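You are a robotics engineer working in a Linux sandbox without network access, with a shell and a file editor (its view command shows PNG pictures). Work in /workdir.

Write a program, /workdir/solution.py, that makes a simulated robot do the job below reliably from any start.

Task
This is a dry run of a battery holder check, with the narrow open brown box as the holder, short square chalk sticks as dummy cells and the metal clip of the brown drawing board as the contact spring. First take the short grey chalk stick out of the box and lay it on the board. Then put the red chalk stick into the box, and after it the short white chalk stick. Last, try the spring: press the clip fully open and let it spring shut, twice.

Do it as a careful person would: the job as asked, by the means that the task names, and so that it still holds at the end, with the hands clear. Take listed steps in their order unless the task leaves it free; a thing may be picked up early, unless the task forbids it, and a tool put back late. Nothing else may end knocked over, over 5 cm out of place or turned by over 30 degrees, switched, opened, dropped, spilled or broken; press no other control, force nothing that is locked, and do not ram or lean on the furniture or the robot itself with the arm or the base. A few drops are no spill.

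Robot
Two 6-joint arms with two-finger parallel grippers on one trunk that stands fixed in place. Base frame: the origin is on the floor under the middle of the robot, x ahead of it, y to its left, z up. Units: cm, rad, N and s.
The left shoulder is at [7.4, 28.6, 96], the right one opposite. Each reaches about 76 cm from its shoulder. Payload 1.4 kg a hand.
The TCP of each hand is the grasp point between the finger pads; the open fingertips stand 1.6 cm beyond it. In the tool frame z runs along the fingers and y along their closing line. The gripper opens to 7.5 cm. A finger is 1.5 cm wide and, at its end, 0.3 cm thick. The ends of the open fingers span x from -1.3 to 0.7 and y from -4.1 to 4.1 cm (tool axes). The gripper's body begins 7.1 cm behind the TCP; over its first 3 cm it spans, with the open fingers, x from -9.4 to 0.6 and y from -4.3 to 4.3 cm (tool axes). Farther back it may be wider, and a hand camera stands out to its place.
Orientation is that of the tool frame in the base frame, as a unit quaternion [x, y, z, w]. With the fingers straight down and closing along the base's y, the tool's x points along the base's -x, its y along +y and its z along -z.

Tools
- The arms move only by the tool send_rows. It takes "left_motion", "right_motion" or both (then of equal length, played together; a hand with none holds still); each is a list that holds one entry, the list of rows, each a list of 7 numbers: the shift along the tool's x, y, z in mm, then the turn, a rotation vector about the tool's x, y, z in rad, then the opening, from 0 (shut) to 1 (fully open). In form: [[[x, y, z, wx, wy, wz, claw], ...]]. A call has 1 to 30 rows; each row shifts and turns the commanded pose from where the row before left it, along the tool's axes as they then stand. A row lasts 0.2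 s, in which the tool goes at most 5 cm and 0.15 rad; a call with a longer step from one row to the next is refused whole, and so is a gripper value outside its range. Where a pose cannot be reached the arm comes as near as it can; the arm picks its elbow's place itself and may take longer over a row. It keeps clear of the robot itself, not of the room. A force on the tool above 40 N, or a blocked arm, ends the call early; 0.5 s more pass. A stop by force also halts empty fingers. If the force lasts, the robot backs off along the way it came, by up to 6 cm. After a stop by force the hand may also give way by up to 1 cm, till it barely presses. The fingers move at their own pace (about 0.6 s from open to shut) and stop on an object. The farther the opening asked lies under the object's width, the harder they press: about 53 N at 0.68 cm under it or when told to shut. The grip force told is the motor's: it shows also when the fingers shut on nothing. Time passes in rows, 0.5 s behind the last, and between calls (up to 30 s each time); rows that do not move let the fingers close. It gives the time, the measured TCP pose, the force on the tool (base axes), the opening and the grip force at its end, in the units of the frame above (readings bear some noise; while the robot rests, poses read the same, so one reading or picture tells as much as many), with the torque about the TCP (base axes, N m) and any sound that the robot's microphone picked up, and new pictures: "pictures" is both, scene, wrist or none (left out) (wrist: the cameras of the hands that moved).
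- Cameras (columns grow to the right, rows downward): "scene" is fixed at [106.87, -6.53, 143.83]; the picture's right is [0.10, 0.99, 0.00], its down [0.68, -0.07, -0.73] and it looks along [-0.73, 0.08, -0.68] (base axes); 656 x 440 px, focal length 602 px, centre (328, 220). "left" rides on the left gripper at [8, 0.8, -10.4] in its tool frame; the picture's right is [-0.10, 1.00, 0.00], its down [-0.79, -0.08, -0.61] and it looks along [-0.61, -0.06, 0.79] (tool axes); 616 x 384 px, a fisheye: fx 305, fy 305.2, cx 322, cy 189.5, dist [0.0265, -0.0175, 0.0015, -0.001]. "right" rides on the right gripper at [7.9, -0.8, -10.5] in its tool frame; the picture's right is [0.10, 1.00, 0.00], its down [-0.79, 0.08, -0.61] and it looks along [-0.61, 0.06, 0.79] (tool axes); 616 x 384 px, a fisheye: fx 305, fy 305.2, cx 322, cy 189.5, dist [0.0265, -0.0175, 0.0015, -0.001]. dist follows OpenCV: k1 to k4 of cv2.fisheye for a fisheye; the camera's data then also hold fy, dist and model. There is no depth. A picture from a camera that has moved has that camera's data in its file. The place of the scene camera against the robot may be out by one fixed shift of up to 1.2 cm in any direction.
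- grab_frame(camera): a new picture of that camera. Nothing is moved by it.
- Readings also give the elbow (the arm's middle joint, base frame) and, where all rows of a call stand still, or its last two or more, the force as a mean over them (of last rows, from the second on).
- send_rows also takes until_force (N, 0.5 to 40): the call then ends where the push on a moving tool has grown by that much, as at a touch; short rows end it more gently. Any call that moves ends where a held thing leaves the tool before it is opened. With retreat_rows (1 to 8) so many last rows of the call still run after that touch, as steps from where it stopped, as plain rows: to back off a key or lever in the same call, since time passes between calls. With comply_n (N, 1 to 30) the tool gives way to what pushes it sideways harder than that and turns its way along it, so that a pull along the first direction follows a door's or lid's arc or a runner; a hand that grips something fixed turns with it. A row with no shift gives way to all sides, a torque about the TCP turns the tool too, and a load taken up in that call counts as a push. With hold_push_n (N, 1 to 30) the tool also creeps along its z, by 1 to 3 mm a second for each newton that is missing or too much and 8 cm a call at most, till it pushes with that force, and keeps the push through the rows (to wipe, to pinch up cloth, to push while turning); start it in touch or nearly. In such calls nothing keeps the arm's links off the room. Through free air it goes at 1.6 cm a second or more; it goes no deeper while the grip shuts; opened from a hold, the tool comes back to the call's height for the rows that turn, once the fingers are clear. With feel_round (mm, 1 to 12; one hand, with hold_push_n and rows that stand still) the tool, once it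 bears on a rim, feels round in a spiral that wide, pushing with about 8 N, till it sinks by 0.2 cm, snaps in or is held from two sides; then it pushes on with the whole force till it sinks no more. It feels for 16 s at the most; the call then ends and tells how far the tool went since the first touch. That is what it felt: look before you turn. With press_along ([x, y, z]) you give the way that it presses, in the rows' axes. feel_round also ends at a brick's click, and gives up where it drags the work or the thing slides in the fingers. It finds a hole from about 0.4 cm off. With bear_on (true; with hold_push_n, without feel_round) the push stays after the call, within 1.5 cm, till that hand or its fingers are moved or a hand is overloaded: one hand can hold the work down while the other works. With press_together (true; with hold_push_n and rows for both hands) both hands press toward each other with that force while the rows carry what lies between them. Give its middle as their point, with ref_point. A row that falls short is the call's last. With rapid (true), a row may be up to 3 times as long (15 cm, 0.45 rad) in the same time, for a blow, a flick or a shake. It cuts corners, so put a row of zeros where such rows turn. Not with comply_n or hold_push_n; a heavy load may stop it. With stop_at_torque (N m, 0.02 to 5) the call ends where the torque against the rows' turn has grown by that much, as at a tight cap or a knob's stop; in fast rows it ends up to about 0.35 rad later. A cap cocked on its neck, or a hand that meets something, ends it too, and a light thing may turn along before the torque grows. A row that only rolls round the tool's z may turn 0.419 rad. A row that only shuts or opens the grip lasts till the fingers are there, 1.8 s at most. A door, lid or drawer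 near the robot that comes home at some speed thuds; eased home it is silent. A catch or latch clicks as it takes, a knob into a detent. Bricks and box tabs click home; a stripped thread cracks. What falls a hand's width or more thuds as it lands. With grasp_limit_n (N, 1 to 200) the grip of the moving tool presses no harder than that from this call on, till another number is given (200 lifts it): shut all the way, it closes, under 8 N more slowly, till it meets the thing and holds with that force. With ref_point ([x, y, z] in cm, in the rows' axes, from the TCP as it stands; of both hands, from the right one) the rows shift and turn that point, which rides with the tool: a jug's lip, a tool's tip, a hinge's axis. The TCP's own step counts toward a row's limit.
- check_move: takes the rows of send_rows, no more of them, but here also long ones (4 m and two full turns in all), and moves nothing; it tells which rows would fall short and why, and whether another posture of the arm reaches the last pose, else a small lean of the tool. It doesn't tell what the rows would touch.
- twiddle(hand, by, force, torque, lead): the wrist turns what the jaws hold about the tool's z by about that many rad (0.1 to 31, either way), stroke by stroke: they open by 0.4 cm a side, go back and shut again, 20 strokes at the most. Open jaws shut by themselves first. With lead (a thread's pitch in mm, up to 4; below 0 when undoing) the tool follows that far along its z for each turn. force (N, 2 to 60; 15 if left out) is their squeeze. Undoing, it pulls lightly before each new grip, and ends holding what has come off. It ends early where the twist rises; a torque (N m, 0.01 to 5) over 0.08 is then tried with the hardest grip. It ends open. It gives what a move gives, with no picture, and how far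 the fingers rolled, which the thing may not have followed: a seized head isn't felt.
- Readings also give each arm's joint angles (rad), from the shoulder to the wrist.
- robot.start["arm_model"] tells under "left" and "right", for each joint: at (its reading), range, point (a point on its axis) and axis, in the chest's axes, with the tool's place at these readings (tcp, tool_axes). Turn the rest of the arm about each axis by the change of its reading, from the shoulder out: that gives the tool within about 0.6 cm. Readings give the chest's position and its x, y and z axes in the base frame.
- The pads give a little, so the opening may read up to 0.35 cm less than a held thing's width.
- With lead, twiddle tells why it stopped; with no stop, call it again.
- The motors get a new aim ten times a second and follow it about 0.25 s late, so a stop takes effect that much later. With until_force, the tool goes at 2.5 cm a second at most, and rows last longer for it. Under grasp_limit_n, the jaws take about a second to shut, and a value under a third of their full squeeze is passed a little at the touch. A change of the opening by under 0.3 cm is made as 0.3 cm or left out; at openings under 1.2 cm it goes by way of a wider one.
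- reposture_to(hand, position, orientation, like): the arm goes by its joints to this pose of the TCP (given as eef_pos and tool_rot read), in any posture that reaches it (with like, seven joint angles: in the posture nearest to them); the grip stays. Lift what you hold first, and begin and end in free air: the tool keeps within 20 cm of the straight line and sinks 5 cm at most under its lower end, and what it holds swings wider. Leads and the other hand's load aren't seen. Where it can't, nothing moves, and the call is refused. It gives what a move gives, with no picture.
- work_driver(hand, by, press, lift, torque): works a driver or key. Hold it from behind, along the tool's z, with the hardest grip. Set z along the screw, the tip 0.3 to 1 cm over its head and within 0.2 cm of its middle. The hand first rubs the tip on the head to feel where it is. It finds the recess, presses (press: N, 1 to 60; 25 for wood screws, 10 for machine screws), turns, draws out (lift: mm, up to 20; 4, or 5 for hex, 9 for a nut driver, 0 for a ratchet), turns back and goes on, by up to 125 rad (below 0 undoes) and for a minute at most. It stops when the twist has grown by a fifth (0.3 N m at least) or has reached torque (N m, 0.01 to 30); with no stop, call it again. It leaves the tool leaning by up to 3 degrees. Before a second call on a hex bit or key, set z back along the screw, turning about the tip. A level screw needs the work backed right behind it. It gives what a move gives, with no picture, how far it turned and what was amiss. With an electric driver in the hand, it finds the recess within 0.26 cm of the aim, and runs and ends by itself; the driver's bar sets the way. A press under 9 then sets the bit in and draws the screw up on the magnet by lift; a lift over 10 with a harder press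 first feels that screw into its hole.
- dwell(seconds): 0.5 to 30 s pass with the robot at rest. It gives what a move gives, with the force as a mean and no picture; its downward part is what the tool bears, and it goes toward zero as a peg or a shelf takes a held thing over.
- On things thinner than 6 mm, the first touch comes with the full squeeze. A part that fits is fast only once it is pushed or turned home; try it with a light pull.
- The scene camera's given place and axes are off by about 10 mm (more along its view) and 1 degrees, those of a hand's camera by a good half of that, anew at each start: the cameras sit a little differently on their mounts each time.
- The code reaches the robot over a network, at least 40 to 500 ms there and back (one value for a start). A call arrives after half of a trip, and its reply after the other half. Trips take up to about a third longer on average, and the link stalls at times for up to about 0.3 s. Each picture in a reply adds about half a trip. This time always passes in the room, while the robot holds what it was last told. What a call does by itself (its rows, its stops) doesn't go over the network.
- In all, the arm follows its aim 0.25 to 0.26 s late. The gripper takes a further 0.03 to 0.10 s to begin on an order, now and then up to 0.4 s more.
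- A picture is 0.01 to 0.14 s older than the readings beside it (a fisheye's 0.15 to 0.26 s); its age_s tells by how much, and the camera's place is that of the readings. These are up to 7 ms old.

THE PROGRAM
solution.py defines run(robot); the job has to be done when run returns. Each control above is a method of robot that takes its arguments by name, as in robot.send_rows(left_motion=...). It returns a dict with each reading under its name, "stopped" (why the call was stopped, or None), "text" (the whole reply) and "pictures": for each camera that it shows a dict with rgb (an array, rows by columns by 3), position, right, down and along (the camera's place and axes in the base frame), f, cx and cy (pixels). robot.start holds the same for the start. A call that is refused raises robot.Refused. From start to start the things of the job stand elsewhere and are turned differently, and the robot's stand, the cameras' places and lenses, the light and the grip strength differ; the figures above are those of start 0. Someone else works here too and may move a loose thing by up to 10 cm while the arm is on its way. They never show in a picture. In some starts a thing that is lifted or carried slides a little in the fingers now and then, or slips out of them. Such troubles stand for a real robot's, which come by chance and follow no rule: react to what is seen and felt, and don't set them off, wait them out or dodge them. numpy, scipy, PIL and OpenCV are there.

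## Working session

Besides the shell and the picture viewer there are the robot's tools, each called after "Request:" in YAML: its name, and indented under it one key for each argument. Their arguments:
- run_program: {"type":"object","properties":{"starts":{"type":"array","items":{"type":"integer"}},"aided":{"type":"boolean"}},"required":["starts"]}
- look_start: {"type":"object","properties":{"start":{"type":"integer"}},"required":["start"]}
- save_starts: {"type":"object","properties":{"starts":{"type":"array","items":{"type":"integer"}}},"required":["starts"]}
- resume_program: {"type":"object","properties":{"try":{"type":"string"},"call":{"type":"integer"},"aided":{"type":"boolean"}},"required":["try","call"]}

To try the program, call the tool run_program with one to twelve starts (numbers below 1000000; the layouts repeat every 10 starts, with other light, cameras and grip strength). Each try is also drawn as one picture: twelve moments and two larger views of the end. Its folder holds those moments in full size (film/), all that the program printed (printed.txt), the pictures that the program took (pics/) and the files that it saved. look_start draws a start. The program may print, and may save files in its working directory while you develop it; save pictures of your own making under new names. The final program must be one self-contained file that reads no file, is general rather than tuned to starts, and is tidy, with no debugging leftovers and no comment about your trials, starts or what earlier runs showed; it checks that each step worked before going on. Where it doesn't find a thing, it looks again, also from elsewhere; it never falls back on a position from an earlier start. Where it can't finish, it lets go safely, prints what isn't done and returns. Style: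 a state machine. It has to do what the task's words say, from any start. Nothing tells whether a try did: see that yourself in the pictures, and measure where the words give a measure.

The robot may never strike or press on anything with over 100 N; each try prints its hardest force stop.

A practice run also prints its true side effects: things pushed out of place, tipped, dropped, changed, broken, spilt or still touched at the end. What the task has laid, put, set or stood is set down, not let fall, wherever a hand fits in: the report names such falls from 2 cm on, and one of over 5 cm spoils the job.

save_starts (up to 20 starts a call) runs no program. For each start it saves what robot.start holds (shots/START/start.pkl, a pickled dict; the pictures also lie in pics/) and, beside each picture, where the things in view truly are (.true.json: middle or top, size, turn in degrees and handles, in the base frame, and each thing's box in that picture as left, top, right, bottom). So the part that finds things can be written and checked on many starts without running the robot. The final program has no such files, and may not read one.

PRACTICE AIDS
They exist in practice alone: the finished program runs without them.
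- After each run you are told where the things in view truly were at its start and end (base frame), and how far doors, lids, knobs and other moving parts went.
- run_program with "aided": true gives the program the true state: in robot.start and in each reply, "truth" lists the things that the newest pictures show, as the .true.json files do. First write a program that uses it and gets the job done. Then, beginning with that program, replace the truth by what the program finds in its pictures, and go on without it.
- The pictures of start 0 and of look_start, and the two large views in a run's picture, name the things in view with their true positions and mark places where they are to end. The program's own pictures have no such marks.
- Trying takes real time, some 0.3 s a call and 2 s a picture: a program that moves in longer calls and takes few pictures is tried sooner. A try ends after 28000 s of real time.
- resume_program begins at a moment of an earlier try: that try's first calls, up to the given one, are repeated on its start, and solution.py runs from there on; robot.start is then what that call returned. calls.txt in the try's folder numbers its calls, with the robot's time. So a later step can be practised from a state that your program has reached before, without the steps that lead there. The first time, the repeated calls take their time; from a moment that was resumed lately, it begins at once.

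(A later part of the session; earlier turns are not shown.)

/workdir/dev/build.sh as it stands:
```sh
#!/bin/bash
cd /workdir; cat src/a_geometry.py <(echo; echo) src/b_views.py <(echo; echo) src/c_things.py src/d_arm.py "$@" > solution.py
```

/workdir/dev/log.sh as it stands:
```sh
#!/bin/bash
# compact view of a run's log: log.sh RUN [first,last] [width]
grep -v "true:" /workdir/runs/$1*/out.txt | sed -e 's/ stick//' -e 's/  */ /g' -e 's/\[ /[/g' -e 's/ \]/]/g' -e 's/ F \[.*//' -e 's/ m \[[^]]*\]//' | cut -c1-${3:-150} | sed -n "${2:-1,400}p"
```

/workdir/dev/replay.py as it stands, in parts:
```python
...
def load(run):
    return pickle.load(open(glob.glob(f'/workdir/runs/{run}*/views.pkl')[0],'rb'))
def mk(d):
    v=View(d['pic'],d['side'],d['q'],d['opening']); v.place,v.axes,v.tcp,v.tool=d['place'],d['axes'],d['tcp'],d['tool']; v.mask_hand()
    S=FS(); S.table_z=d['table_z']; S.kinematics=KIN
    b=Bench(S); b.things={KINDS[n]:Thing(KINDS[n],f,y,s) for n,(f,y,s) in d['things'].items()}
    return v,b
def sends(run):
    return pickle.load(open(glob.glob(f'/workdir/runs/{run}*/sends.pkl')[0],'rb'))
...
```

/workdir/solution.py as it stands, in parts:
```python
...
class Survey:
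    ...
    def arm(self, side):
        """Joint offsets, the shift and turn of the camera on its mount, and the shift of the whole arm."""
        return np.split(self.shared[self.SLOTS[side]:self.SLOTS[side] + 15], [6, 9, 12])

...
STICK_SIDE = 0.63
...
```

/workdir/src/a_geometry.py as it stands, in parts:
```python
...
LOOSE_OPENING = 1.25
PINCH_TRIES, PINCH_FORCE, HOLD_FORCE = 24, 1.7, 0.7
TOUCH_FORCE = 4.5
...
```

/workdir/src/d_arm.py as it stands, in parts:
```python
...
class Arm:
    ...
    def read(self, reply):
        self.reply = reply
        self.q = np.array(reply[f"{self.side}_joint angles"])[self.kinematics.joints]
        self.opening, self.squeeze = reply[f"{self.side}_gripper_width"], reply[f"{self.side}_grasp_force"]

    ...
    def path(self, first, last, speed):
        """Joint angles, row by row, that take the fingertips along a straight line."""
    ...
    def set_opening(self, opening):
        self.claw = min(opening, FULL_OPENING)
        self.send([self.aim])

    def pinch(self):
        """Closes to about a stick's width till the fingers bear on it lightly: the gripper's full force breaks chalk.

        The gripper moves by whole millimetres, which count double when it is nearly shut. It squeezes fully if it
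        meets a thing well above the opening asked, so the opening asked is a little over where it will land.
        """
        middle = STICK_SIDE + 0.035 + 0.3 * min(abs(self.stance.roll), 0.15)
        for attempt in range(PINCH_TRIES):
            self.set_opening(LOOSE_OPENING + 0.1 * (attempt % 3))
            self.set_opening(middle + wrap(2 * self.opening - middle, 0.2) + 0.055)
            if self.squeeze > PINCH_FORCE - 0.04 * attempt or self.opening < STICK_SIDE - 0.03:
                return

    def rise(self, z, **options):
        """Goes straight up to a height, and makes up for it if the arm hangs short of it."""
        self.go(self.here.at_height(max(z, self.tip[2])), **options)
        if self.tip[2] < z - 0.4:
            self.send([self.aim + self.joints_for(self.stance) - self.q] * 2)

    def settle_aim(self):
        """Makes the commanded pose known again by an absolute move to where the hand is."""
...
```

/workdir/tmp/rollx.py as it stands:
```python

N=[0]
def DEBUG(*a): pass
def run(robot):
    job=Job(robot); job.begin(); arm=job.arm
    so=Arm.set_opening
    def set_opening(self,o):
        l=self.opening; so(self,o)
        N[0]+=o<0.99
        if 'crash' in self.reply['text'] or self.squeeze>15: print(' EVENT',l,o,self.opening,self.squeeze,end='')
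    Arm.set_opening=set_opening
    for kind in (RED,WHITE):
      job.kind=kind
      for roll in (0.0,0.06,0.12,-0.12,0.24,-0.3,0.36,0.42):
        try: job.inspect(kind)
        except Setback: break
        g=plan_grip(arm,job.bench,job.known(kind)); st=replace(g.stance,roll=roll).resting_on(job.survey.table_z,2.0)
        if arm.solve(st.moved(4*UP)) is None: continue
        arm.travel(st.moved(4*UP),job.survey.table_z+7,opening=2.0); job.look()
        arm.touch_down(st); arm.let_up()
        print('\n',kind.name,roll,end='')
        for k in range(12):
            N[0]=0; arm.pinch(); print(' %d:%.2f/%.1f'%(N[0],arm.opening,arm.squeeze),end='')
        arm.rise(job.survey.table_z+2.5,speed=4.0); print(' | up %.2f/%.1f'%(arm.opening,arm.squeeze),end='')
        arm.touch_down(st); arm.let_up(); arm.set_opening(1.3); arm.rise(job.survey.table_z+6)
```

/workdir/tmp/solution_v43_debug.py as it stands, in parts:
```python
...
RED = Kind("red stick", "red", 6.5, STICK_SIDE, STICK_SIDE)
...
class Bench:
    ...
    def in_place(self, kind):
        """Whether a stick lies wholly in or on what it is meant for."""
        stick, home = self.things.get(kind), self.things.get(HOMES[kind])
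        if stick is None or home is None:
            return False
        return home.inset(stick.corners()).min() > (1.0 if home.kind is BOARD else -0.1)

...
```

```bash
cd /workdir && cat dev/x5.py | head -60; for r in 013 014 015 016 017 018 019 020 021 022 023; do echo "== $r"; head -c 700 runs/${r}_start0/printed.txt; done
```

```text
def harness(robot, plans):
    rng=np.random.default_rng(3)
    K={s:Kinematics(robot.start,s) for s in ('left','right')}
    S=Survey(K); a=Arm(robot,'right',S)
    base=a.tip.copy(); a.stance=Stance(base,np.radians(-46.8)); a.claw=2.8
    bias=base-[43.8,-15.2,76.0]
    a.set_opening(2.8,grasp_limit_n=200); a.rise(81,speed=5); a.settle_aim()
    where={'red':([43.8,-15.2,76.0],-47),'white':([52.5,-20.3,76.0],3),'grey':([48.3,10.0,76.4],44)}
    log={}
    for name,configs in plans:
        p,yaw=where[name]; p=np.array(p)+bias*[1,1,0]; broke=False
        for pitch,n,trial,args in configs:
            st=Stance(p,np.radians(yaw),pitch,0)
            a.travel(st.moved(3.5*UP),81,opening=3.2)
            a.touch_down(st.resting_on(p[2],3.2))
            z0=a.tip[2]; a.let_up()
            here=replace(st,tip=a.tip); L=[]
            a.set_opening(1.2); a.set_opening(0.85)
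            for i in range(n):
                try: rec=trial(a,here,i,*args)
                except Setback as e: rec=(); print(i,e,a.reply["time_s"],a.tip,a.reply["right_force"],a.reply["text"].split("\n")[-2:])
                L.append((a.opening,a.reply['right_grasp_force'],*rec))
                if 'crash' in a.reply['text']: broke=True; break
            log[name,trial.__name__,args]=L
            F=np.array([l[1] for l in L])
            print(name,pitch,trial.__name__,args,'BROKE at' if broke else 'ok',len(L),'touches',(F>1).sum(),'F',np.round(np.percentile(F,[10,30,50,70,90,100]),1),'z %.2f %.2f'%(z0,a.tip[2]),L[-3:])
            a.set_opening(3.0); a.rise(80,speed=5); a.settle_aim()
            if broke: break
    import pickle; pickle.dump(log,open('log.pkl','wb'))
def grip(a,o):
    t=a.reply['time_s']; a.claw=o; a.send([a.aim]); return round(a.reply['time_s']-t,1)
def free(a,here,i,wide,ask):
    grip(a,wide); w=a.opening
    if 'crash' in a.reply['text']: return ('opening',)
    return w,grip(a,ask)
def pressed(a,here,i,wide,ask,depth):
    grip(a,wide); a.bear(here.moved(-depth*UP),6); fz=a.reply['right_force'][2]
    t=grip(a,ask); w,f=a.opening,a.reply['right_grasp_force']
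    if 'crash' in a.reply['text']: return ('closing',fz,t)
    a.bear(here,3)
    return fz,t,w,f
def carry(a,here,i,wide,ask):
    for k in range(25):
        grip(a,wide); grip(a,ask)
        if a.reply['right_grasp_force']>1.5: break
    f0=a.reply['right_grasp_force']
    a.go(here.moved(1.2*UP),speed=3); f1=a.reply['right_grasp_force']
    a.go(replace(here.moved([-6,0,1.5]),heading=here.heading+0.6),here.moved(1.5*UP),speed=12); f2=a.reply['right_grasp_force']
    a.touch_down(here); a.let_up()
    return k,f0,f1,f2
== 013
74.6 2.88 [-3.8, -0.6, 0.8] [43.66, -15.29, 77.59]
0.45 76.4 0.61 12.6 None 2.81 False
0.45 79.6 0.61 11.1 None 2.81 False
0.4 82.4 0.4 0.0 stopped in row 3 (right hand): the held thing left the tool; the commanded pose is now the measured one 2.81 True
== 014
BROKE 0 stopped in row 2 (right hand): the held thing left the tool; the commanded pose is now the measured one
1 (array([0.4]), array([1])) [0. 0. 0. 0. 0.] [43.71, -15.38, 77.62] [0.9, 1.0, 0.0]
== 015
BROKE 0.53 2 None [(0.65, 5.7), (0.61, 8.7), (0.61, 0.0)]
== 016
['stopped', 'text', 'every row is in reach', 'pictures'] every row is in reach
['stopped', 'text', 'taken', 'pictures']
200 7.49 0.0 [(1.4, 0.0, 36.7), (2.4, 0.0, 36.6), (3.4, 0.0, 36.2), (4.4, 0.0, 36.7)]
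200 2.81 0.0 [(1.2, 0.0, 40.6), (2.2, 0.0, 40.7), (3.2, 0.0, 41.4), (4.2, 0.0, 40.8)]
200 2.81 0.44999999999999996 [(1.2, 0.4, 0.1), (2.3, 0.4, 0.2), (3.3, 0.4, 0.0), (4.4, 0.4, 0.1)]
18 7.49 0.0 [(5.6, 0.0, 0.1), (6.6, 0.0, 0.0), (7.6, 0.0, 0.0), (8.6, 0.0, 0.2)]
18 2.81 0.0 [(2.3, 0.0, 30.6), (3.3, 0.0, 30.3), (4.3, 0.0, 30.7), (5.3, 0.0, 31.1)]
18 2.81 0.44999999999999996 [(2.2, 0.4, 0.1), (3.2, 0.4, 0.0), (4.2, 0.4, 0.0), (5.2, 0.4, 0.0)]
9 7.49 0.0 [(5.4, 0.0, 41.3), (6.4, 0.0, 40.8),== 017
a [((1.77, 1.46, 1.15, 0.84, 0.84, 0.53, 0.53), 2.8, 0.54, 0.1), (0.53, 1.0, 0.54, 0.0), (0.53, 1.0, 0.54, 0.0)]
a [((1.77, 1.46, 1.15, 0.84, 0.84, 0.53, 0.53), 2.8, 0.47, 0.1), (0.53, 1.0, 0.47, 0.0), (0.53, 1.0, 0.47, 0.1)]
a [((1.77, 1.46, 1.15, 0.84, 0.84, 0.53, 0.53), 2.4, 0.54, 0.1), (0.53, 1.0, 0.54, 0.1), (0.53, 1.0, 0.54, 0.1)]
b [(1.5, 1.2, 1.55, 0.0), (1.2, 1.5, 1.22, 0.1), (0.9, 1.5, 0.9, 0.1), (0.85, 1.0, 0.9, 0.0), (0.8, 1.0, 0.9, 0.1), (0.75, 1.0, 0.9, 0.1), (0.7, 1.2, 0.72, 0.1), (0.65, 1.0, 0.72, 0.1), (0.6, 1.0, 0.72, 0.0), (0.55, 1.0, 0.72, 0.0), (0.5, 1.5, 0.43, 0.2), (0.45, 1.0, 0.43, 0.0), (0.4, 1.0, 0.43, 0.0)]
b [(1.5, 1.2, 1.55, 0.1), (1.2, 1.5, 1.22, 0.1), (0.9, 1.5== 018
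BROKE 1 None
[(1.69, 1.6, 0.65, 3.7), (2.34, 2.2, 0.0, 3.8)]
2 (array([0.  , 0.65]), array([1, 1])) [3.7  3.71 3.75 3.79 3.8 ] [43.73, -15.32, 77.6] [3.0, 1.1, -0.4]
== 019
0 [{'centre': [43.8, -15.2, 76.3], 'size': [6.5, 0.6, 0.6], 'yaw': -47.0, 'tilt': 0}]
   2.0 1.98 0.0 [43.73, -15.37, 77.6] [{'centre': [43.8, -15.2, 76.3], 'size': [6.5, 0.6, 0.6], 'yaw': -47.0, 'tilt': 0}]
   1.5 1.37 0.0 [43.73, -15.36, 77.6] [{'centre': [43.8, -15.2, 76.3], 'size': [6.5, 0.6, 0.6], 'yaw': -47.0, 'tilt': 0}]
   1.1 1.08 0.0 [43.73, -15.35, 77.59] [{'centre': [43.8, -15.2, 76.3], 'size': [6.5, 0.6, 0.6], 'yaw': -47.0, 'tilt': 0}]
   0.8 0.83 0.0 [43.74, -15.35, 77.6] [{'centre': [43.7, -15.3, 76.3], 'size': [6.5, 0.6, 0.6], 'yaw': -47.0, 'tilt': 0}]
1 [{'centre': [43.7, -15.3, 76.3], 'size': [6.5, 0.6, 0.6], 'yaw': -47.0, 'tilt': 0}]
   2.0 1.94 0.1 [44.35, -14.85, 77.7] [== 020
0.68 [0.76 0.76 0.72 0.72 0.68 0.68 0.68 0.65 0.65 0.65] [2.7 2.  1.9 1.8 1.3 1.3 0.7 0.6 0.5 0.5 0.2 0.1 0.1 0.1]
0.64 [0.72 0.72 0.68 0.68 0.68 0.65 0.65 0.65 0.65 0.65] [4.4 4.1 4.1 3.6 2.7 2.4 2.4 2.1 2.  0.7 0.5 0.4 0.1 0.1]
BROKE 0.6 25 None [(0.65, 3.5), (0.68, 0.1), (0.65, 5.5), (0.65, 0.1), (0.61, 6.7), (0.65, 0.3), (0.68, 0.0), (0.65, 2.4), (0.68, 0.0), (0.65, 4.4), (0.68, 0.9), (0.65, 4.9), (0.65, 0.0), (0.65, 5.8), (0.65, 0.1), (0.61, 6.6), (0.65, 0.3), (0.68, 0.0), (0.65, 1.9), (0.68, 0.0), (0.65, 3.9), (0.68, 0.0), (0.65, 4.6), (0.65, 0.1), (0.61, 6.8), (0.61, 0.1)]
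== 021
[44.98, -14.48, 77.77] [[43.8, -15.2]]
2.77 2.77 [45.0, -14.48] [[44.1, -14.9]]
2.77 2.77 [45.0, -14.47] [[44.1, -14.9]]
2.77 2.77 [45.0, -14.46] [[44.1, -14.9]]
2.77 2.77 [45.0, -14.46] [[44.1, -14.9]]
2.77 2.77 [45.0, -14.45] [[44.1, -14.9]]
2.77 2.77 [45.01, -14.44] [[44.1, -14.9]]
2.77 2.77 [45.01, -14.43] [[44.1, -14.9]]
2.77 2.77 [45.01, -14.43] [[44.1, -14.9]]
2.77 2.77 [45.01, -14.41] [[44.1, -14.9]]
2.77 2.77 [45.02, -14.4] [[44.1, -14.9]]
2.77 2.77 [45.03, -14.43] [[44.1, -14.9]]
2.77 2.77 [45.01, -14.41] [[44.1, -14.9]]
== 022
[45.8, -13.69, 77.85] (269.3, 14.8)
5.6 0.6 7 6.34 5.72 [45.77, -13.56, 77.81] (267.5, 14.5)
5.2 0.6 7 5.72 5.33 [45.76, -13.56, 77.77] (272.9, 14.8)
4.8 0.32 200 5.0 4.72 [45.74, -13.57, 77.78] (278.9, 14.4)
4.4 0.32 200 4.72 4.43 [45.75, -13.56, 77.78] (280.5, 14.3)
4.0 0.6 200 4.43 4.03 [45.79, -13.61, 77.8] (286.8, 14.4)
3.6 0.6 200 4.03 3.64 [45.78, -13.58, 77.8] (290.6, 14.0)
3.2 2 200 5.22 3.2 [45.78, -13.58, 77.8] (295.0, 13.6)
2.8 2 200 4.82 2.81 [45.77, -13.58, 77.8] (298.3, 13.5)
2.4 1 7 3.42 2.52 [45.77, -13.59, 77.79] (301.9, 13.8)
2.0 1 7 3.02 2.02 [45.76, -13.58, 77.79] (308.9, 13.2)
1.6 1 3 2.63 1.66 [45.76, -13.57, 77.79] (311.5, 13.3)
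1.2 1 3 2.23 1.22 [45.77, -13.59, 77.79== 023
red (0.6, 0, 0, (0, 7)) BROKE at 0 w [0. 0. 0.] F [0. 0. 0.] z 76.34 76.39 [-0.6, 0.4, -0.4]
white (0, 0, -2.0, (0, 7)) BROKE at 12 w [0.61 0.61 0.61] F [5.7 7.6 8.6] z 75.99 76.10 [1.5, -0.6, 1.0]
grey (0.5, 0, 0, (0, 7)) BROKE at 8 w [0.   0.58 0.58] F [0.1 8.5 9.8] z 77.04 77.50 [6.7, 6.7, -0.9]
```

```bash
cd /workdir && python - <<'EOF'
import re
s=open('src/d_arm.py').read()
a=s.index('    def pinch(self):'); b=s.index('    def rise(self')
s=s[:a]+'''    def pinch(self):
        """Closes a little farther each time till the fingers bear lightly: the gripper's full force breaks chalk.

        The gripper moves by whole millimetres, which count double when it is nearly shut. It squeezes fully if it
        meets a thing well above the opening asked, so the opening asked is a little over where it will land.
        """
        narrowest = STICK_SIDE + 0.13
        for attempt in range(PINCH_TRIES):
            self.set_opening(LOOSE_OPENING + 0.1 * (attempt % 3))
            least = max(narrowest, STICK_SIDE + 0.01) - 0.1
            self.set_opening(least + (2 * self.opening - least) % 0.2 + 0.055)
            narrowest = min(narrowest, self.opening)
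            if self.squeeze > PINCH_FORCE - 0.03 * attempt or self.opening < STICK_SIDE - 0.03:
                return

'''+s[b:]
open('src/d_arm.py','w').write(s)
s=open('src/a_geometry.py').read()
s=s.replace('PINCH_TRIES, PINCH_FORCE, HOLD_FORCE = 24, 1.7, 0.7','PINCH_TRIES, PINCH_FORCE, HOLD_FORCE = 30, 1.8, 0.7')
open('src/a_geometry.py','w').write(s)
s=open('tmp/rollx.py').read()
s=s.replace("(0.0,0.06,0.12,-0.12,0.24,-0.3,0.36,0.42)","(0.0,0.06,-0.12,0.18,-0.24,0.3)").replace("range(12)","range(8)")
s=s.replace("N[0]=0; arm.pinch(); print","N[0]=0\n            try: arm.pinch()\n            except Setback: print(' LEFT',end=''); arm.settle_aim()\n            print")
open('tmp/rollx.py','w').write(s)
EOF
dev/build.sh src/e_bench.py src/f_job.py tmp/rollx.py; python -c "import ast;ast.parse(open('solution.py').read())"
```

```text
(no output)
```

Request:
run_program:
  starts: [221,228]
  aided: true

```text
start 221: the program ran to its end; ended at 1107 s after 1121 calls; force stops 0; side effects: none; picture: runs/056_start221/film.png
truly, at the start (base frame, cm): grey pastel stick middle [58.0, -14.0, 76.5], turned 0.0 degrees; drawing board top [44.5, 14.1, 76.4], turned -178.0 degrees; sanguine pastel stick middle [40.9, -14.7, 76.3], turned 22.0 degrees; willow box top [58.0, -14.0, 76.1], turned -90.0 degrees; white pastel stick middle [51.6, -15.3, 76.3], turned 142.0 degrees; drawing board clip middle [45.1, -1.3, 77.4], turned to -0.0 degrees (shut 0.0, open 32.0); willow charcoal box middle [58.0, -14.0, 76.9], turned -90.0 degrees; drawing board middle [44.5, 12.9, 76.9], turned -178.0 degrees; soft charcoal pencil middle [71.7, -27.5, 76.3], turned -170.0 degrees; medium charcoal pencil middle [75.0, -28.6, 76.3], turned -168.0 degrees
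truly, at the end (base frame, cm): grey pastel stick middle [58.0, -14.0, 76.5], turned 0.0 degrees; drawing board top [44.5, 14.1, 76.4], turned -178.0 degrees; sanguine pastel stick middle [40.4, -14.8, 76.3], turned 21.0 degrees; willow box top [58.0, -14.0, 76.1], turned -90.0 degrees; white pastel stick middle [51.4, -15.4, 76.3], turned 139.0 degrees; drawing board clip middle [45.1, -1.3, 77.4], turned to -0.0 degrees (shut 0.0, open 32.0); willow charcoal box middle [58.0, -14.0, 76.9], turned -90.0 degrees; soft charcoal pencil middle [71.7, -27.5, 76.3], turned -170.0 degrees; medium charcoal pencil middle [75.0, -28.6, 76.3], turned -168.0 degrees; medium charcoal pencil middle [79.2, -13.6, 76.4], turned 107.0 degrees; paper blending stump middle [78.6, -22.9, 76.6], turned 17.0 degrees; drawing board middle [44.5, 12.9, 76.9], turned -178.0 degrees; pot sketch middle [80.2, -10.1, 76.0], its own corners [[65.9, 1.1, 76.0], [64.9, -19.9, 76.0], [94.6, -21.2, 76.0], [95.5, -0.3, 76.0]], 100% lying open; medium charcoal pencil middle [80.0, -26.7, 76.3], turned -168.0 degrees; soft charcoal pencil middle [79.2, -30.4, 76.3], turned -170.0 degrees; white charcoal pencil middle [80.4, -29.4, 76.4], turned -170.0 degrees
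truly, parts that move: drawing board clip turns from 0 (shut) to 32 (open) degrees: -0 at the start, -0 to -0 on the way, -0 at the end

 red stick 0.0 9:0.63/4.3 16:0.65/1.6 9:0.63/3.3 7:0.65/2.5 11:0.63/4.1 7:0.65/2.5 12:0.63/4.1 5:0.65/1.7 | up 0.65/2.1
 red stick 0.06 13:0.65/2.1 6:0.65/1.9 9:0.65/2.8 6:0.65/2.9 6:0.65/2.9 4:0.65/1.9 7:0.65/3.0 4:0.65/2.1 | up 0.65/2.6
 red stick -0.12 6:0.63/3.6 10:0.65/2.4 8:0.65/1.9 11:0.65/3.7 4:0.65/1.8 14:0.65/1.5 5:0.65/1.8 7:0.65/3.8 | up 0.65/3.4
 red stick 0.18 3:0.66/3.1 8:0.66/3.6 3:0.68/4.0 3:0.68/2.9 12:0.65/1.7 2:0.66/2.9 2:0.70/2.0 5:0.66/3.1 | up 0.66/2.9
 red stick -0.24 3:0.70/3.2 4:0.70/2.4 6:0.70/3.5 4:0.70/2.5 7:0.70/2.3 5:0.71/1.8 3:0.71/2.3 5:0.70/3.0 | up 0.70/3.0
 red stick 0.3 3:0.70/1.9 6:0.70/2.2 6:0.70/3.5 4:0.70/3.3 4:0.70/2.4 5:0.71/1.7 4:0.70/2.6 LEFT 7:0.70/3.3 | up 0.70/3.2
 white stick 0.0 7:0.63/3.2 6:0.63/3.6 7:0.63/3.8 7:0.63/3.4 5:0.65/2.4 6:0.63/4.4 5:0.65/2.1 6:0.63/3.8 | up 0.63/3.8
 white stick 0.06 7:0.65/2.7 6:0.65/3.4 4:0.65/2.4 6:0.65/2.1 6:0.65/2.3 9:0.65/2.3 4:0.65/2.0 4:0.63/3.6 | up 0.63/3.4
 white stick 0.18 6:0.66/2.5 2:0.68/1.9 3:0.66/2.0 7:0.66/3.4 6:0.66/2.7 8:0.66/3.0 5:0.68/1.7 7:0.66/3.3 | up 0.66/2.9
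 white stick 0.3 2:0.68/3.2 3:0.68/3.4 3:0.70/2.2 8:0.68/3.2 3:0.70/2.6 5:0.70/2.5 8:0.71/1.7 5:0.70/2.5 | up 0.70/2.6

start 228: the program ran to its end; ended at 1360 s after 1213 calls; force stops 0; side effects: none; picture: runs/056_start228/film.png
truly, at the start (base frame, cm): grey pastel stick middle [58.0, -9.0, 76.5], turned 0.0 degrees; drawing board top [44.2, 22.5, 76.4], turned 172.0 degrees; sanguine pastel stick middle [49.0, -15.0, 76.3], turned 88.0 degrees; willow box top [58.0, -9.0, 76.1], turned -90.0 degrees; white pastel stick middle [34.7, -12.4, 76.3], turned -114.0 degrees; drawing board clip middle [42.1, 7.2, 77.4], turned to -0.0 degrees (shut 0.0, open 32.0); drawing board middle [44.0, 21.3, 76.9], turned 172.0 degrees; willow charcoal box middle [58.0, -9.0, 76.9], turned -90.0 degrees
truly, at the end (base frame, cm): grey pastel stick middle [58.0, -9.0, 76.5], turned 0.0 degrees; drawing board top [44.2, 22.5, 76.4], turned 172.0 degrees; sanguine pastel stick middle [48.8, -15.0, 76.3], turned 89.0 degrees; willow box top [58.0, -9.0, 76.1], turned -90.0 degrees; white pastel stick middle [34.3, -13.4, 76.3], turned -111.0 degrees; drawing board clip middle [42.1, 7.2, 77.4], turned to -0.0 degrees (shut 0.0, open 32.0); willow charcoal box middle [58.0, -9.0, 76.9], turned -90.0 degrees; drawing board middle [44.0, 21.3, 76.9], turned 172.0 degrees; medium charcoal pencil middle [79.2, -8.6, 76.4], turned 107.0 degrees
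truly, parts that move: drawing board clip turns from 0 (shut) to 32 (open) degrees: -0 at the start, -0 to -0 on the way, -0 at the end

 red stick 0.0 19:0.62/3.5 4:0.62/3.2 4:0.62/3.5 4:0.62/3.2 4:0.62/2.0 8:0.62/2.8 4:0.62/2.8 7:0.62/3.9 | up 0.62/3.8
 red stick 0.06 7:0.62/2.8 6:0.62/3.2 4:0.62/3.6 4:0.62/5.0 5:0.62/3.1 4:0.62/2.4 7:0.62/3.7 4:0.62/3.1 | up 0.62/3.7
 red stick -0.12 7:0.62/2.9 7:0.62/4.1 7:0.62/2.3 7:0.62/3.5 4:0.62/2.5 9:0.62/5.8 13:0.62/1.5 13:0.62/4.0 | up 0.62/3.1
 red stick -0.24 3:0.70/2.4 LEFT 9:0.70/2.9 4:0.70/3.2 LEFT 3:0.70/3.2 8:0.66/4.0 3:0.70/2.2 6:0.70/1.9 8:0.70/3.7 | up 0.66/1.1
 white stick 0.0 6:0.62/3.4 4:0.62/4.8 5:0.62/3.0 4:0.62/1.8 9:0.62/2.5 7:0.62/3.3 4:0.62/4.0 5:0.62/2.5 | up 0.62/2.4
 white stick 0.06 11:0.62/2.9 4:0.62/1.8 7:0.62/2.8 6:0.62/2.7 4:0.62/3.4 4:0.62/2.9 4:0.62/1.9 7:0.62/2.0 | up 0.62/2.6
 white stick -0.12 11:0.62/3.2 4:0.62/2.5 10:0.62/3.4 4:0.62/2.9 6:0.62/3.2 6:0.62/3.9 4:0.62/3.6 4:0.62/2.0 | up 0.62/2.4
 white stick 0.18 7:0.62/2.2 24:0.70/2.0 4:0.66/2.8 4:0.66/2.8 10:0.66/3.4 13:0.66/2.1 4:0.66/2.1 18:0.66/1.3 | up 0.66/0.5
 white stick -0.24 4:0.70/3.3 4:0.66/3.4 5:0.66/3.2 4:0.70/1.9 6:0.70/2.2 6:0.70/2.2 5:0.70/2.3 4:0.66/3.1 | up 0.66/3.2
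 white stick 0.3 13:0.59/0.9 13:0.59/0.1 13:0.66/4.7 2:0.66/2.3 10:0.66/3.7 4:0.66/3.0 4:0.70/1.8 4:0.66/2.3 | up 0.66/1.9
```

```bash
cd /workdir && sed 's/%MODE%/move/' dev/inject.py > tmp/inj.py && dev/build.sh src/e_bench.py src/f_job.py dev/debug.py tmp/inj.py; python -c "import ast;ast.parse(open('solution.py').read())"
```

```text
(no output)
```

Request:
run_program:
  starts: [230,231,232,233,236,239]
  aided: true

```text
start 230: the program ran to its end; ended at 505 s after 257 calls; force stops 0; side effects: none; picture: runs/057_start230/film.png
truly, at the start (base frame, cm): grey pastel stick middle [63.0, -19.0, 76.5], turned 0.0 degrees; drawing board top [49.8, 16.4, 76.4], turned -176.0 degrees; sanguine pastel stick middle [43.8, -15.2, 76.3], turned -47.0 degrees; willow box top [63.0, -19.0, 76.1], turned -90.0 degrees; white pastel stick middle [52.5, -20.3, 76.3], turned 3.0 degrees; drawing board clip middle [50.9, 1.0, 77.4], turned to -0.0 degrees (shut 0.0, open 32.0); drawing board middle [49.9, 15.2, 76.9], turned -176.0 degrees; willow charcoal box middle [63.0, -19.0, 76.9], turned -90.0 degrees
truly, at the end (base frame, cm): grey pastel stick middle [47.6, 9.2, 76.7], turned 43.0 degrees; drawing board top [49.8, 16.4, 76.4], turned -176.0 degrees; sanguine pastel stick middle [63.3, -22.6, 76.5], turned -90.0 degrees; willow box top [62.7, -19.1, 76.1], turned -90.0 degrees; white pastel stick middle [63.2, -21.0, 77.1], turned 91.0 degrees; drawing board clip middle [50.9, 1.0, 77.4], turned to -0.0 degrees (shut 0.0, open 32.0); drawing board middle [49.9, 15.2, 76.9], turned -176.0 degrees
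truly, parts that move: drawing board clip turns from 0 (shut) to 32 (open) degrees: -0 at the start, -0 to 32 on the way, -0 at the end; compass leg turns from 0 (shut) to 45 (open) degrees: 0 at the start, 0 to 0 on the way, 0 at the end
## shifted ['box', 'grey stick'] [-5.05  2.11]
Setback in align_with_stick: the grey stick is not where it was
## shifted ['board'] [-2.43  6.  ]
## shifted ['red stick'] [3.71 2.33]
## shifted ['box'] [-4.53  1.26]
## shifted ['white stick'] [-1.06 -7.81]
## shifted ['box', 'red stick'] [-9.22  1.32]
Setback in find_stick: the red stick is not to be seen
## shifted ['board', 'grey stick'] [7.3  1.08]
Setback in find_clip: the board is not where it was
Setback in find_stick: the red stick is not to be seen
The job is done.

start 231: the program ran to its end; ended at 382 s after 227 calls; force stops 0; side effects: none; picture: runs/057_start231/film.png
truly, at the start (base frame, cm): grey pastel stick middle [58.0, -14.0, 76.5], turned 0.0 degrees; drawing board top [44.5, 14.1, 76.4], turned -178.0 degrees; sanguine pastel stick middle [40.9, -14.7, 76.3], turned 22.0 degrees; willow box top [58.0, -14.0, 76.1], turned -90.0 degrees; white pastel stick middle [51.6, -15.3, 76.3], turned 142.0 degrees; drawing board clip middle [45.1, -1.3, 77.4], turned to -0.0 degrees (shut 0.0, open 32.0); willow charcoal box middle [58.0, -14.0, 76.9], turned -90.0 degrees; drawing board middle [44.5, 12.9, 76.9], turned -178.0 degrees; soft charcoal pencil middle [71.7, -27.5, 76.3], turned -170.0 degrees; medium charcoal pencil middle [75.0, -28.6, 76.3], turned -168.0 degrees; paper blending stump middle [78.6, -22.9, 76.6], turned 17.0 degrees
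truly, at the end (base frame, cm): grey pastel stick middle [45.8, 7.9, 76.7], turned 42.0 degrees; drawing board top [44.5, 14.1, 76.4], turned -178.0 degrees; sanguine pastel stick middle [58.2, -17.1, 76.5], turned -90.0 degrees; willow box top [57.9, -14.0, 76.1], turned -90.0 degrees; white pastel stick middle [58.6, -10.3, 76.5], turned -89.0 degrees; drawing board clip middle [45.1, -1.3, 77.4], turned to -0.0 degrees (shut 0.0, open 32.0); drawing board middle [44.5, 12.9, 76.9], turned -178.0 degrees
truly, parts that move: drawing board clip turns from 0 (shut) to 32 (open) degrees: -0 at the start, -0 to 32 on the way, -0 at the end
## shifted ['box', 'grey stick'] [-8.06  2.64]
Setback in align_with_stick: the grey stick is not where it was
## shifted ['board'] [6.94 1.48]
## shifted ['red stick'] [9.83 0.02]
Setback in align_with_stick: the red stick is not where it was
## shifted ['box'] [-3.87  8.03]
Setback in carry: the box is not seen under the hand
## shifted ['white stick'] [-6.72  4.32]
## shifted ['box', 'red stick'] [3.69 2.15]
## shifted ['board', 'grey stick'] [5.63 2.87]
Setback in find_clip: the board is not where it was
The job is done.

start 232: the program ran to its end; ended at 326 s after 189 calls; force stops 0; side effects: none; picture: runs/057_start232/film.png
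truly, at the start (base frame, cm): grey pastel stick middle [58.0, -9.0, 76.5], turned 0.0 degrees; drawing board top [48.0, 21.2, 76.4], turned 180.0 degrees; sanguine pastel stick middle [47.9, -2.2, 76.3], turned 161.0 degrees; willow box top [58.0, -9.0, 76.1], turned -90.0 degrees; white pastel stick middle [50.6, -7.9, 76.3], turned -41.0 degrees; drawing board clip middle [48.0, 5.8, 77.4], turned to -0.0 degrees (shut 0.0, open 32.0); drawing board middle [48.0, 20.0, 76.9], turned 180.0 degrees; sandpaper block middle [67.0, -47.0, 76.4], turned -70.0 degrees; willow charcoal box middle [58.0, -9.0, 76.9], turned -90.0 degrees; sponge middle [65.5, -71.0, 77.6]; finished leaf study middle [76.5, 29.5, 76.0], its own corners [[61.1, 39.2, 76.0], [62.2, 18.2, 76.0], [91.9, 19.8, 76.2], [90.8, 40.7, 76.0]], 100% lying open
truly, at the end (base frame, cm): grey pastel stick middle [39.8, 20.3, 76.7], turned 56.0 degrees; drawing board top [48.0, 21.2, 76.4], turned 180.0 degrees; sanguine pastel stick middle [58.2, -12.0, 76.5], turned -90.0 degrees; willow box top [57.8, -9.0, 76.1], turned -90.0 degrees; white pastel stick middle [58.2, -9.1, 77.1], turned 91.0 degrees; drawing board clip middle [48.0, 5.8, 77.4], turned to -0.0 degrees (shut 0.0, open 32.0); drawing board middle [48.0, 20.0, 76.9], turned 180.0 degrees
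truly, parts that move: drawing board clip turns from 0 (shut) to 32 (open) degrees: -0 at the start, -0 to 32 on the way, -0 at the end
## shifted ['box', 'grey stick'] [-7.12  1.86]
Setback in align_with_stick: the grey stick is not where it was
## shifted ['board'] [-0.75  6.95]
## shifted ['red stick'] [-5.71  2.25]
## shifted ['box'] [-8.23 -5.57]
## shifted ['white stick'] [-3.4 -7.5]
## shifted ['box', 'red stick'] [-5.4   3.69]
## shifted ['board', 'grey stick'] [ 5.69 -5.46]
Setback in find_clip: the board is not where it was
The job is done.

start 233: the program ran to its end; ended at 384 s after 257 calls; force stops 0; side effects: none; picture: runs/057_start233/film.png
truly, at the start (base frame, cm): grey pastel stick middle [63.0, -14.0, 76.5], turned 0.0 degrees; drawing board top [52.4, 11.7, 76.4], turned -3.0 degrees; sanguine pastel stick middle [54.0, -11.9, 76.3], turned -170.0 degrees; willow box top [63.0, -14.0, 76.1], turned -90.0 degrees; white pastel stick middle [47.8, -10.0, 76.3], turned 104.0 degrees; drawing board clip middle [53.0, 27.1, 77.4], turned to -0.0 degrees (shut 0.0, open 32.0); drawing board middle [52.4, 12.9, 76.9], turned -3.0 degrees; willow charcoal box middle [63.0, -14.0, 76.9], turned -90.0 degrees
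truly, at the end (base frame, cm): grey pastel stick middle [55.5, 1.6, 76.7], turned 32.0 degrees; drawing board top [52.4, 11.7, 76.4], turned -3.0 degrees; sanguine pastel stick middle [63.1, -17.1, 76.5], turned -90.0 degrees; willow box top [62.6, -14.0, 76.1], turned -90.0 degrees; white pastel stick middle [63.2, -10.1, 76.5], turned 91.0 degrees; drawing board clip middle [53.0, 27.1, 77.4], turned to -0.0 degrees (shut 0.0, open 32.0); drawing board middle [52.4, 12.9, 76.9], turned -3.0 degrees
truly, parts that move: drawing board clip turns from 0 (shut) to 32 (open) degrees: -0 at the start, -0 to 32 on the way, -0 at the end
## shifted ['box', 'grey stick'] [-5.74 -7.8 ]
## shifted ['board'] [ 5.03 -5.37]
## shifted ['red stick'] [-5.38  4.5 ]
## shifted ['box'] [-3.45  8.11]
Setback in carry: the box is not seen under the hand
## shifted ['white stick'] [ 5.62 -0.96]
## shifted ['box', 'red stick'] [-4.88 -0.19]
Setback in carry: the box is not seen under the hand
## shifted ['board', 'grey stick'] [4.82 5.99]
The job is done.

start 236: the program ran to its end; ended at 355 s after 241 calls; force stops 0; side effects: none; picture: runs/057_start236/film.png
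truly, at the start (base frame, cm): grey pastel stick middle [53.0, -14.0, 76.5], turned 0.0 degrees; drawing board top [39.0, 18.2, 76.4], turned 4.0 degrees; sanguine pastel stick middle [33.3, -16.6, 76.3], turned 52.0 degrees; willow box top [53.0, -14.0, 76.1], turned -90.0 degrees; white pastel stick middle [44.3, -15.2, 76.3], turned 95.0 degrees; drawing board clip middle [38.0, 33.6, 77.4], turned to -0.0 degrees (shut 0.0, open 32.0); drawing board middle [38.9, 19.4, 76.9], turned 4.0 degrees; sandpaper block middle [62.0, -52.0, 76.4], turned -70.0 degrees; willow charcoal box middle [53.0, -14.0, 76.9], turned -90.0 degrees; sponge middle [60.5, -76.0, 77.6]; vinyl eraser middle [71.0, -43.0, 76.6], turned 15.0 degrees; soft charcoal pencil middle [66.7, -27.5, 76.3], turned -170.0 degrees
truly, at the end (base frame, cm): grey pastel stick middle [29.0, 19.2, 76.7], turned 65.0 degrees; drawing board top [39.0, 18.2, 76.4], turned 4.0 degrees; sanguine pastel stick middle [52.7, -17.2, 76.5], turned 90.0 degrees; willow box top [52.7, -14.0, 76.1], turned -90.0 degrees; white pastel stick middle [52.6, -10.3, 76.5], turned 90.0 degrees; drawing board clip middle [38.0, 33.6, 77.4], turned to -0.0 degrees (shut 0.0, open 32.0); drawing board middle [38.9, 19.4, 76.9], turned 4.0 degrees; willow charcoal box middle [52.7, -14.0, 76.9], turned -90.0 degrees
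truly, parts that move: drawing board clip turns from 0 (shut) to 32 (open) degrees: -0 at the start, -0 to 32 on the way, -0 at the end
## shifted ['box', 'grey stick'] [ 6.02 -0.11]
## shifted ['board'] [-9.75  0.29]
## shifted ['red stick'] [-1.6  -6.17]
Setback in align_with_stick: the red stick is not where it was
## shifted ['box'] [8.83 2.14]
## shifted ['white stick'] [5.91 2.51]
## shifted ['box', 'red stick'] [-2.57  5.61]
Setback in carry: the box is not seen under the hand
## shifted ['board', 'grey stick'] [-2.17  6.52]
The job is done.

start 239: the program ran to its end; ended at 382 s after 191 calls; force stops 0; side effects: none; picture: runs/057_start239/film.png
truly, at the start (base frame, cm): grey pastel stick middle [58.0, -14.0, 76.5], turned 0.0 degrees; drawing board top [45.1, 14.7, 76.4], turned 13.0 degrees; sanguine pastel stick middle [43.7, -7.6, 76.3], turned -172.0 degrees; willow box top [58.0, -14.0, 76.1], turned -90.0 degrees; white pastel stick middle [41.5, -13.1, 76.3], turned 53.0 degrees; drawing board clip middle [41.6, 29.8, 77.4], turned to -0.0 degrees (shut 0.0, open 32.0); drawing board middle [44.8, 15.9, 76.9], turned 13.0 degrees; willow charcoal box middle [58.0, -14.0, 76.9], turned -90.0 degrees
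truly, at the end (base frame, cm): grey pastel stick middle [40.2, 10.8, 76.7], turned 50.0 degrees; drawing board top [45.1, 14.7, 76.4], turned 13.0 degrees; sanguine pastel stick middle [58.2, -17.0, 76.5], turned -91.0 degrees; willow box top [57.9, -13.8, 76.1], turned -90.0 degrees; white pastel stick middle [58.3, -10.2, 76.5], turned 92.0 degrees; drawing board clip middle [41.6, 29.8, 77.4], turned to -0.0 degrees (shut 0.0, open 32.0); drawing board middle [44.8, 15.9, 76.9], turned 13.0 degrees
truly, parts that move: drawing board clip turns from 0 (shut) to 32 (open) degrees: -0 at the start, -0 to 32 on the way, -0 at the end
## shifted ['box', 'grey stick'] [-6.25 -5.07]
Setback in align_with_stick: the grey stick is not where it was
## shifted ['board'] [-4.   3.3]
## shifted ['red stick'] [-4.94 -4.85]
Setback in align_with_stick: the red stick is not where it was
## shifted ['box'] [-6.34  1.47]
## shifted ['white stick'] [ 5.7  -1.45]
## shifted ['box', 'red stick'] [-9.76 -1.13]
## shifted ['board', 'grey stick'] [-1.77  7.72]
The job is done.
```

```bash
cd /workdir && cat > dev/d1.py <<'EOF'
exec(open('/workdir/dev/replay.py').read())
import os,sys
for run in sorted(sum([glob.glob(f'runs/{p}*') for p in sys.argv[1:]],[])):
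    if not os.path.exists(run+'/sends.pkl'): continue
    S=pickle.load(open(run+'/sends.pkl','rb')); out=[]; prev=None
    for st in ('grasp','set_down'):
        g=[]; 
        for i,s in enumerate(S):
            if s.get('state')==st and S[i-1].get('state')!=st: g.append('%.2f/%.2f'%(s['tip'][2],S[i+1]['tip'][2]))
        out.append(st+' '+' '.join(g))
    print(run[5:],' | '.join(out))
EOF
python dev/d1.py 043 057; dev/log.sh 057_start232 | grep -n "" | sed -n 38,60p | cut -c1-200
```

```text
043_start143 grasp 0.66/0.69 0.24/0.19 0.13/0.11 | set_down 0.96/0.82 0.47/0.41 0.63/0.45
043_start200 grasp 0.44/0.40 -0.05/-0.07 -0.00/-0.06 | set_down 0.83/0.83 0.32/0.15 0.46/0.23
043_start201 grasp 0.53/0.53 0.11/0.11 0.13/0.12 | set_down 0.77/0.74 0.24/0.21 0.41/0.39
043_start202 grasp 0.58/0.50 0.14/0.11 0.01/-0.06 | set_down 1.26/1.18 0.27/0.16 0.56/0.35
043_start203 grasp 0.70/0.59 0.34/0.31 0.18/0.19 | set_down 0.90/0.81 0.62/0.52 0.82/0.61
043_start204 grasp 0.46/0.41 0.29/0.28 0.19/0.19 | set_down 1.21/1.24 0.24/0.23 0.33/0.29
043_start205 grasp 0.62/0.51 0.28/0.29 0.23/0.19 | set_down 1.01/0.96 0.57/0.46 0.47/0.44
043_start206 grasp 0.34/0.35 0.17/0.16 0.20/0.18 | set_down 0.75/0.61 0.29/0.28 0.26/0.30
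043_start207 grasp 0.44/0.35 0.14/0.10 0.12/0.09 | set_down 0.91/0.75 0.29/0.26 0.52/0.44
043_start208 grasp 0.42/0.39 0.10/0.06 0.12/0.12 | set_down 1.09/1.01 0.45/0.32 0.60/0.40
043_start209 grasp 0.48/0.47 0.15/0.14 0.06/0.02 | set_down 0.73/0.70 0.26/0.23 0.54/0.34
043_start213 grasp 0.56/0.59 0.26/0.21 0.16/0.16 | set_down 0.93/0.70 0.45/0.35 0.83/0.46
057_start230 grasp 0.56/0.43 0.04/0.03 0.16/0.12 | set_down 1.02/0.95 0.44/0.28 1.02/0.88
057_start231 grasp 0.47/0.39 0.04/0.08 0.10/0.12 0.09/0.10 | set_down 0.72/0.70 0.24/0.34 0.48/0.38
057_start232 grasp 0.56/0.44 0.14/0.14 0.07/0.11 | set_down 1.47/1.30 0.33/0.29 0.48/0.40
057_start233 grasp 0.66/0.56 0.34/0.24 0.17/0.15 0.14/0.13 0.12/0.07 | set_down 0.98/0.76 0.54/0.55 0.88/0.49
057_start236 grasp 0.47/0.35 0.20/0.25 0.13/0.11 0.11/0.05 | set_down 1.21/1.21 0.16/0.14 0.25/0.20
057_start239 grasp 0.36/0.28 0.09/0.06 0.01/0.01 | set_down 1.04/0.96 0.28/0.15 0.34/0.27
38:lift red t100 tip [47.54 -1.35 0.15] w 0.65 2.3 hpr [-19.14 3.44 0.]
39: hold red 0.1 0.0 y-0 s1.00 v0.35 [0.09 0.02 0.] 0.0 2.2
40: look#13 t102 [47.61 -1.49 3.72] err [0.07 -0.14 -0.28] tz 76.25 | boar 47.2 27.6 y-90 s0.99 v0.21 | box 58.1 -8.3 y88 s0.99 v0.63 | red 47.6 -1.5 y-1
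41: ## shifted ['box'] [-8.23 -5.57 0.]
42:carry red t102 tip [47.61 -1.49 3.72] w 0.65 2.2 hpr [-19.14 3.44 0.]
43: hold red 0.1 0.1 y0 s0.93 v0.35 [0.03 0.11 0.] 0.09 2.2
44: look#14 t108 [49.64 -17.19 3.93] err [-0.11 0.02 -0.06] tz 76.26 | boar 47.2 27.6 y-90 s0.99 v0.21 | box 57.9 -8.1 y91 s1.00 v0.58 | red 49.6 -17.1 y
45: hold red 0.0 0.1 y0 s0.99 v0.37 [-0.07 0.09 0.] 0.12 3.0
46: look#15 t113 [57.96 -11.83 3.51] err [-0.26 -0.33 -0.45] tz 76.31 | boar 47.2 27.6 y-90 s0.99 v0.21 | box 57.9 -8.1 y91 s1.00 v0.40 | red 58.0 -11.7 
47:set_down red t113 tip [57.96 -11.83 3.51] w 0.65 3.0 hpr [91.47 6.88 -6.88]
48:check_laid red t120 tip [58.47 -11.49 3.97] w 1.23 0.0 hpr [91.17 6.88 -6.88]
49: look#16 t125 [55.19 -11.94 6.9] err [-0.27 0.41 -0.1] tz 76.32 | boar 47.2 27.6 y-90 s0.99 v0.21 | box 57.9 -8.2 y90 s0.95 v0.88 | red 58.1 -11.4 y91
50:choose_step red t125 tip [55.19 -11.94 6.9] w 7.47 0.1 hpr [19.64 0. 0.]
51:find_stick white t125 tip [55.19 -11.94 6.9] w 7.47 0.1 hpr [19.64 0. 0.]
52: look#17 t128 [48.35 -8.63 6.75] err [0.14 -0.24 -0.26] tz 76.31 | boar 47.2 27.6 y-90 s0.99 v0.21 | box 58.0 -8.1 y92 s0.99 v0.70 | red 58.1 -11.4 y9
53: ## shifted ['white'] [-3.4 -7.5 0.]
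54:align_with_stick white t128 tip [48.35 -8.63 6.75] w 7.47 0.0 hpr [27.11 0. 0.]
55: look#18 t133 [47.28 -14.34 4.23] err [-0.03 0.23 0.22] tz 76.30 | boar 47.2 27.6 y-90 s0.99 v0.21 | box 57.9 -8.2 y91 s0.99 v0.81 | red 58.2 -11.3 y9
56: look#19 t137 [50.75 -7.3 3.7] err [-0.05 -0.22 -0.3] tz 76.29 | boar 47.2 27.6 y-90 s0.99 v0.21 | box 58.0 -8.1 y91 s0.99 v0.50 | red 58.2 -11.3 y89 
57:grasp white t137 tip [50.75 -7.3 3.7] w 2.83 0.1 hpr [-39.74 0. 0.]
58:lift white t153 tip [50.8 -7.28 0.18] w 0.65 3.5 hpr [-39.98 0. 0.]
59: hold whit 0.0 -0.0 y0 s0.96 v0.36 [0.02 -0.03 0.] 0.0 3.3
60: look#20 t156 [50.74 -7.26 3.73] err [-0.06 0.02 -0.27] tz 76.30 | boar 47.2 27.6 y-90 s0.99 v0.21 | box 57.9 -8.1 y91 s0.98 v0.47 | red 58.2 -11.3 y8
```

```bash
cd /workdir && cat > dev/d2.py <<'EOF'
exec(open('/workdir/dev/replay.py').read())
import os,sys
n=0
for run in sorted(sum([glob.glob(f'runs/{p}*') for p in sys.argv[1:]],[])):
    if not os.path.exists(run+'/views.pkl'): continue
    V=pickle.load(open(run+'/views.pkl','rb')); out=[]
    if not V or 'held' not in V[0]: continue
    n+=1
    for name in ('red stick','white stick','box','board'):
        P=[]
        for d in V[3:]:
            if d['held']==name: break
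            if name in d['things']: P.append(d['things'][name][0][:2])
        if P:
            m=np.linalg.norm(np.array(P)-P[0],axis=1).max()
            if m>1.2: out.append('%s moved %.1f'%(name,m))
    for i,d in enumerate(V):
        if d['held']=='white stick':
            b=mk(d)[1]
            if not b.in_place(RED): out.append('red not in place at %d %s'%(i,'red stick' in d['things']))
    if out: print(run[5:],out)
print(n)
EOF
python dev/d2.py 035 036 037 038 042 043
```

```text
035_start6 ['board moved 1.5']
035_start9 ['box moved 1.3']
036_start19 ['board moved 1.3', 'red not in place at 16 True']
037_start22 ['box moved 3.0']
038_start31 ['box moved 4.2', 'red not in place at 18 True']
042_start106 ['red stick moved 1.7', 'board moved 3.2']
042_start132 ['board moved 4.3']
042_start142 ['board moved 3.9']
042_start143 ['box moved 2.5']
043_start143 ['box moved 1.2']
043_start202 ['board moved 3.9']
043_start203 ['board moved 1.9']
043_start205 ['board moved 2.3']
46
```

```bash
cd /workdir && cat > dev/d3.py <<'EOF'
exec(open('/workdir/dev/replay.py').read())
import os,sys
for a in sys.argv[1:]:
    run,name=a.split(':'); V=load(run); name={'red':'red stick','white':'white stick'}.get(name,name)
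    print(a,' '.join('%d:%.1f,%.1f%s'%(i,*d['things'][name][0][:2],'*'*(d['things'][name][2]<0.7)) for i,d in enumerate(V) if name in d['things'] and (i==0 or name not in V[i-1]['things'] or np.linalg.norm(d['things'][name][0]-V[i-1]['things'][name][0])>0.5)), [V[i]['side'][0] for i in range(len(V))].index('l'))
EOF
python dev/d3.py 042_start132:board 042_start142:board 043_start202:board 042_start106:board 042_start106:red 037_start22:box 038_start31:box 042_start143:box 036_start19:red 036_start19:box
```

```text
Traceback (most recent call last):
  File "/workdir/dev/d3.py", line 5, in <module>
    print(a,' '.join('%d:%.1f,%.1f%s'%(i,*d['things'][name][0][:2],'*'*(d['things'][name][2]<0.7)) for i,d in enumerate(V) if name in d['things'] and (i==0 or name not in V[i-1]['things'] or np.linalg.norm(d['things'][name][0]-V[i-1]['things'][name][0])>0.5)), [V[i]['side'][0] for i in range(len(V))].index('l'))
            ~~~~~~~~^^^^^^^^^^^^^^^^^^^^^^^^^^^^^^^^^^^^^^^^^^^^^^^^^^^^^^^^^^^^^^^^^^^^^^^^^^^^^^^^^^^^^^^^^^^^^^^^^^^^^^^^^^^^^^^^^^^^^^^^^^^^^^^^^^^^^^^^^^^^^^^^^^^^^^^^^^^^^^^^^^^^^^^^^^^^^^^^^^^^^^^^^^^^^^^^^^^^^^^^^^^^^^^^^^^^^^^^^^^^^^^^^^^^^^^^^^^^^^^
  File "/workdir/dev/d3.py", line 5, in <genexpr>
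    print(a,' '.join('%d:%.1f,%.1f%s'%(i,*d['things'][name][0][:2],'*'*(d['things'][name][2]<0.7)) for i,d in enumerate(V) if name in d['things'] and (i==0 or name not in V[i-1]['things'] or np.linalg.norm(d['things'][name][0]-V[i-1]['things'][name][0])>0.5)), [V[i]['side'][0] for i in range(len(V))].index('l'))
                                                                   ~~~^^~~~~~~~~~~~~~~~~~~~~~~~~~
TypeError: can't multiply sequence by non-int of type 'numpy.bool'
```

```bash
cd /workdir && sed -i "s/'\*'\*(d\['things'\]\[name\]\[2\]<0.7)/'*'*int(d['things'][name][2]<0.7)/" dev/d3.py && python dev/d3.py 042_start132:board 042_start142:board 043_start202:board 042_start106:board 042_start106:red 037_start22:box 038_start31:box 042_start143:box 036_start19:red 036_start19:box
```

```text
042_start132:board 0:46.3,18.8 4:48.0,21.2 19:49.7,17.8 20:50.5,18.2 24:50.1,18.9* 25:48.3,20.2 19
042_start142:board 0:48.0,22.0 3:47.8,21.1 18:49.8,17.8 23:47.7,20.5 18
043_start202:board 0:47.4,21.7 3:47.8,21.2 18:49.8,17.9 19:48.2,18.4 21:47.8,20.8 18
042_start106:board 0:41.2,21.6 4:39.8,19.0 7:38.6,20.0 19
042_start106:red 4:34.6,-17.2* 9:33.3,-16.2 11:33.1,-16.2* 12:52.9,-16.7* 13:52.9,-17.0 19
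037_start22:box 0:58.1,-9.3 1:58.1,-8.5 16:60.8,-8.4 19
038_start31:box 0:58.2,-12.7 1:58.6,-14.1 18:58.4,-10.0 19:58.4,-14.6 32
042_start143:box 0:64.8,-14.2 1:63.4,-14.3 6:62.6,-13.7 46:63.9,-13.7* 53:65.4,-13.3 61
036_start19:red 3:43.8,-7.5 11:43.7,-7.4* 12:58.1,-17.9 18
036_start19:box 0:58.9,-13.5 1:58.0,-13.5 8:58.2,-13.7 11:57.9,-14.5 12:57.8,-13.8 16:57.7,-12.6 17:57.9,-13.8 18
```

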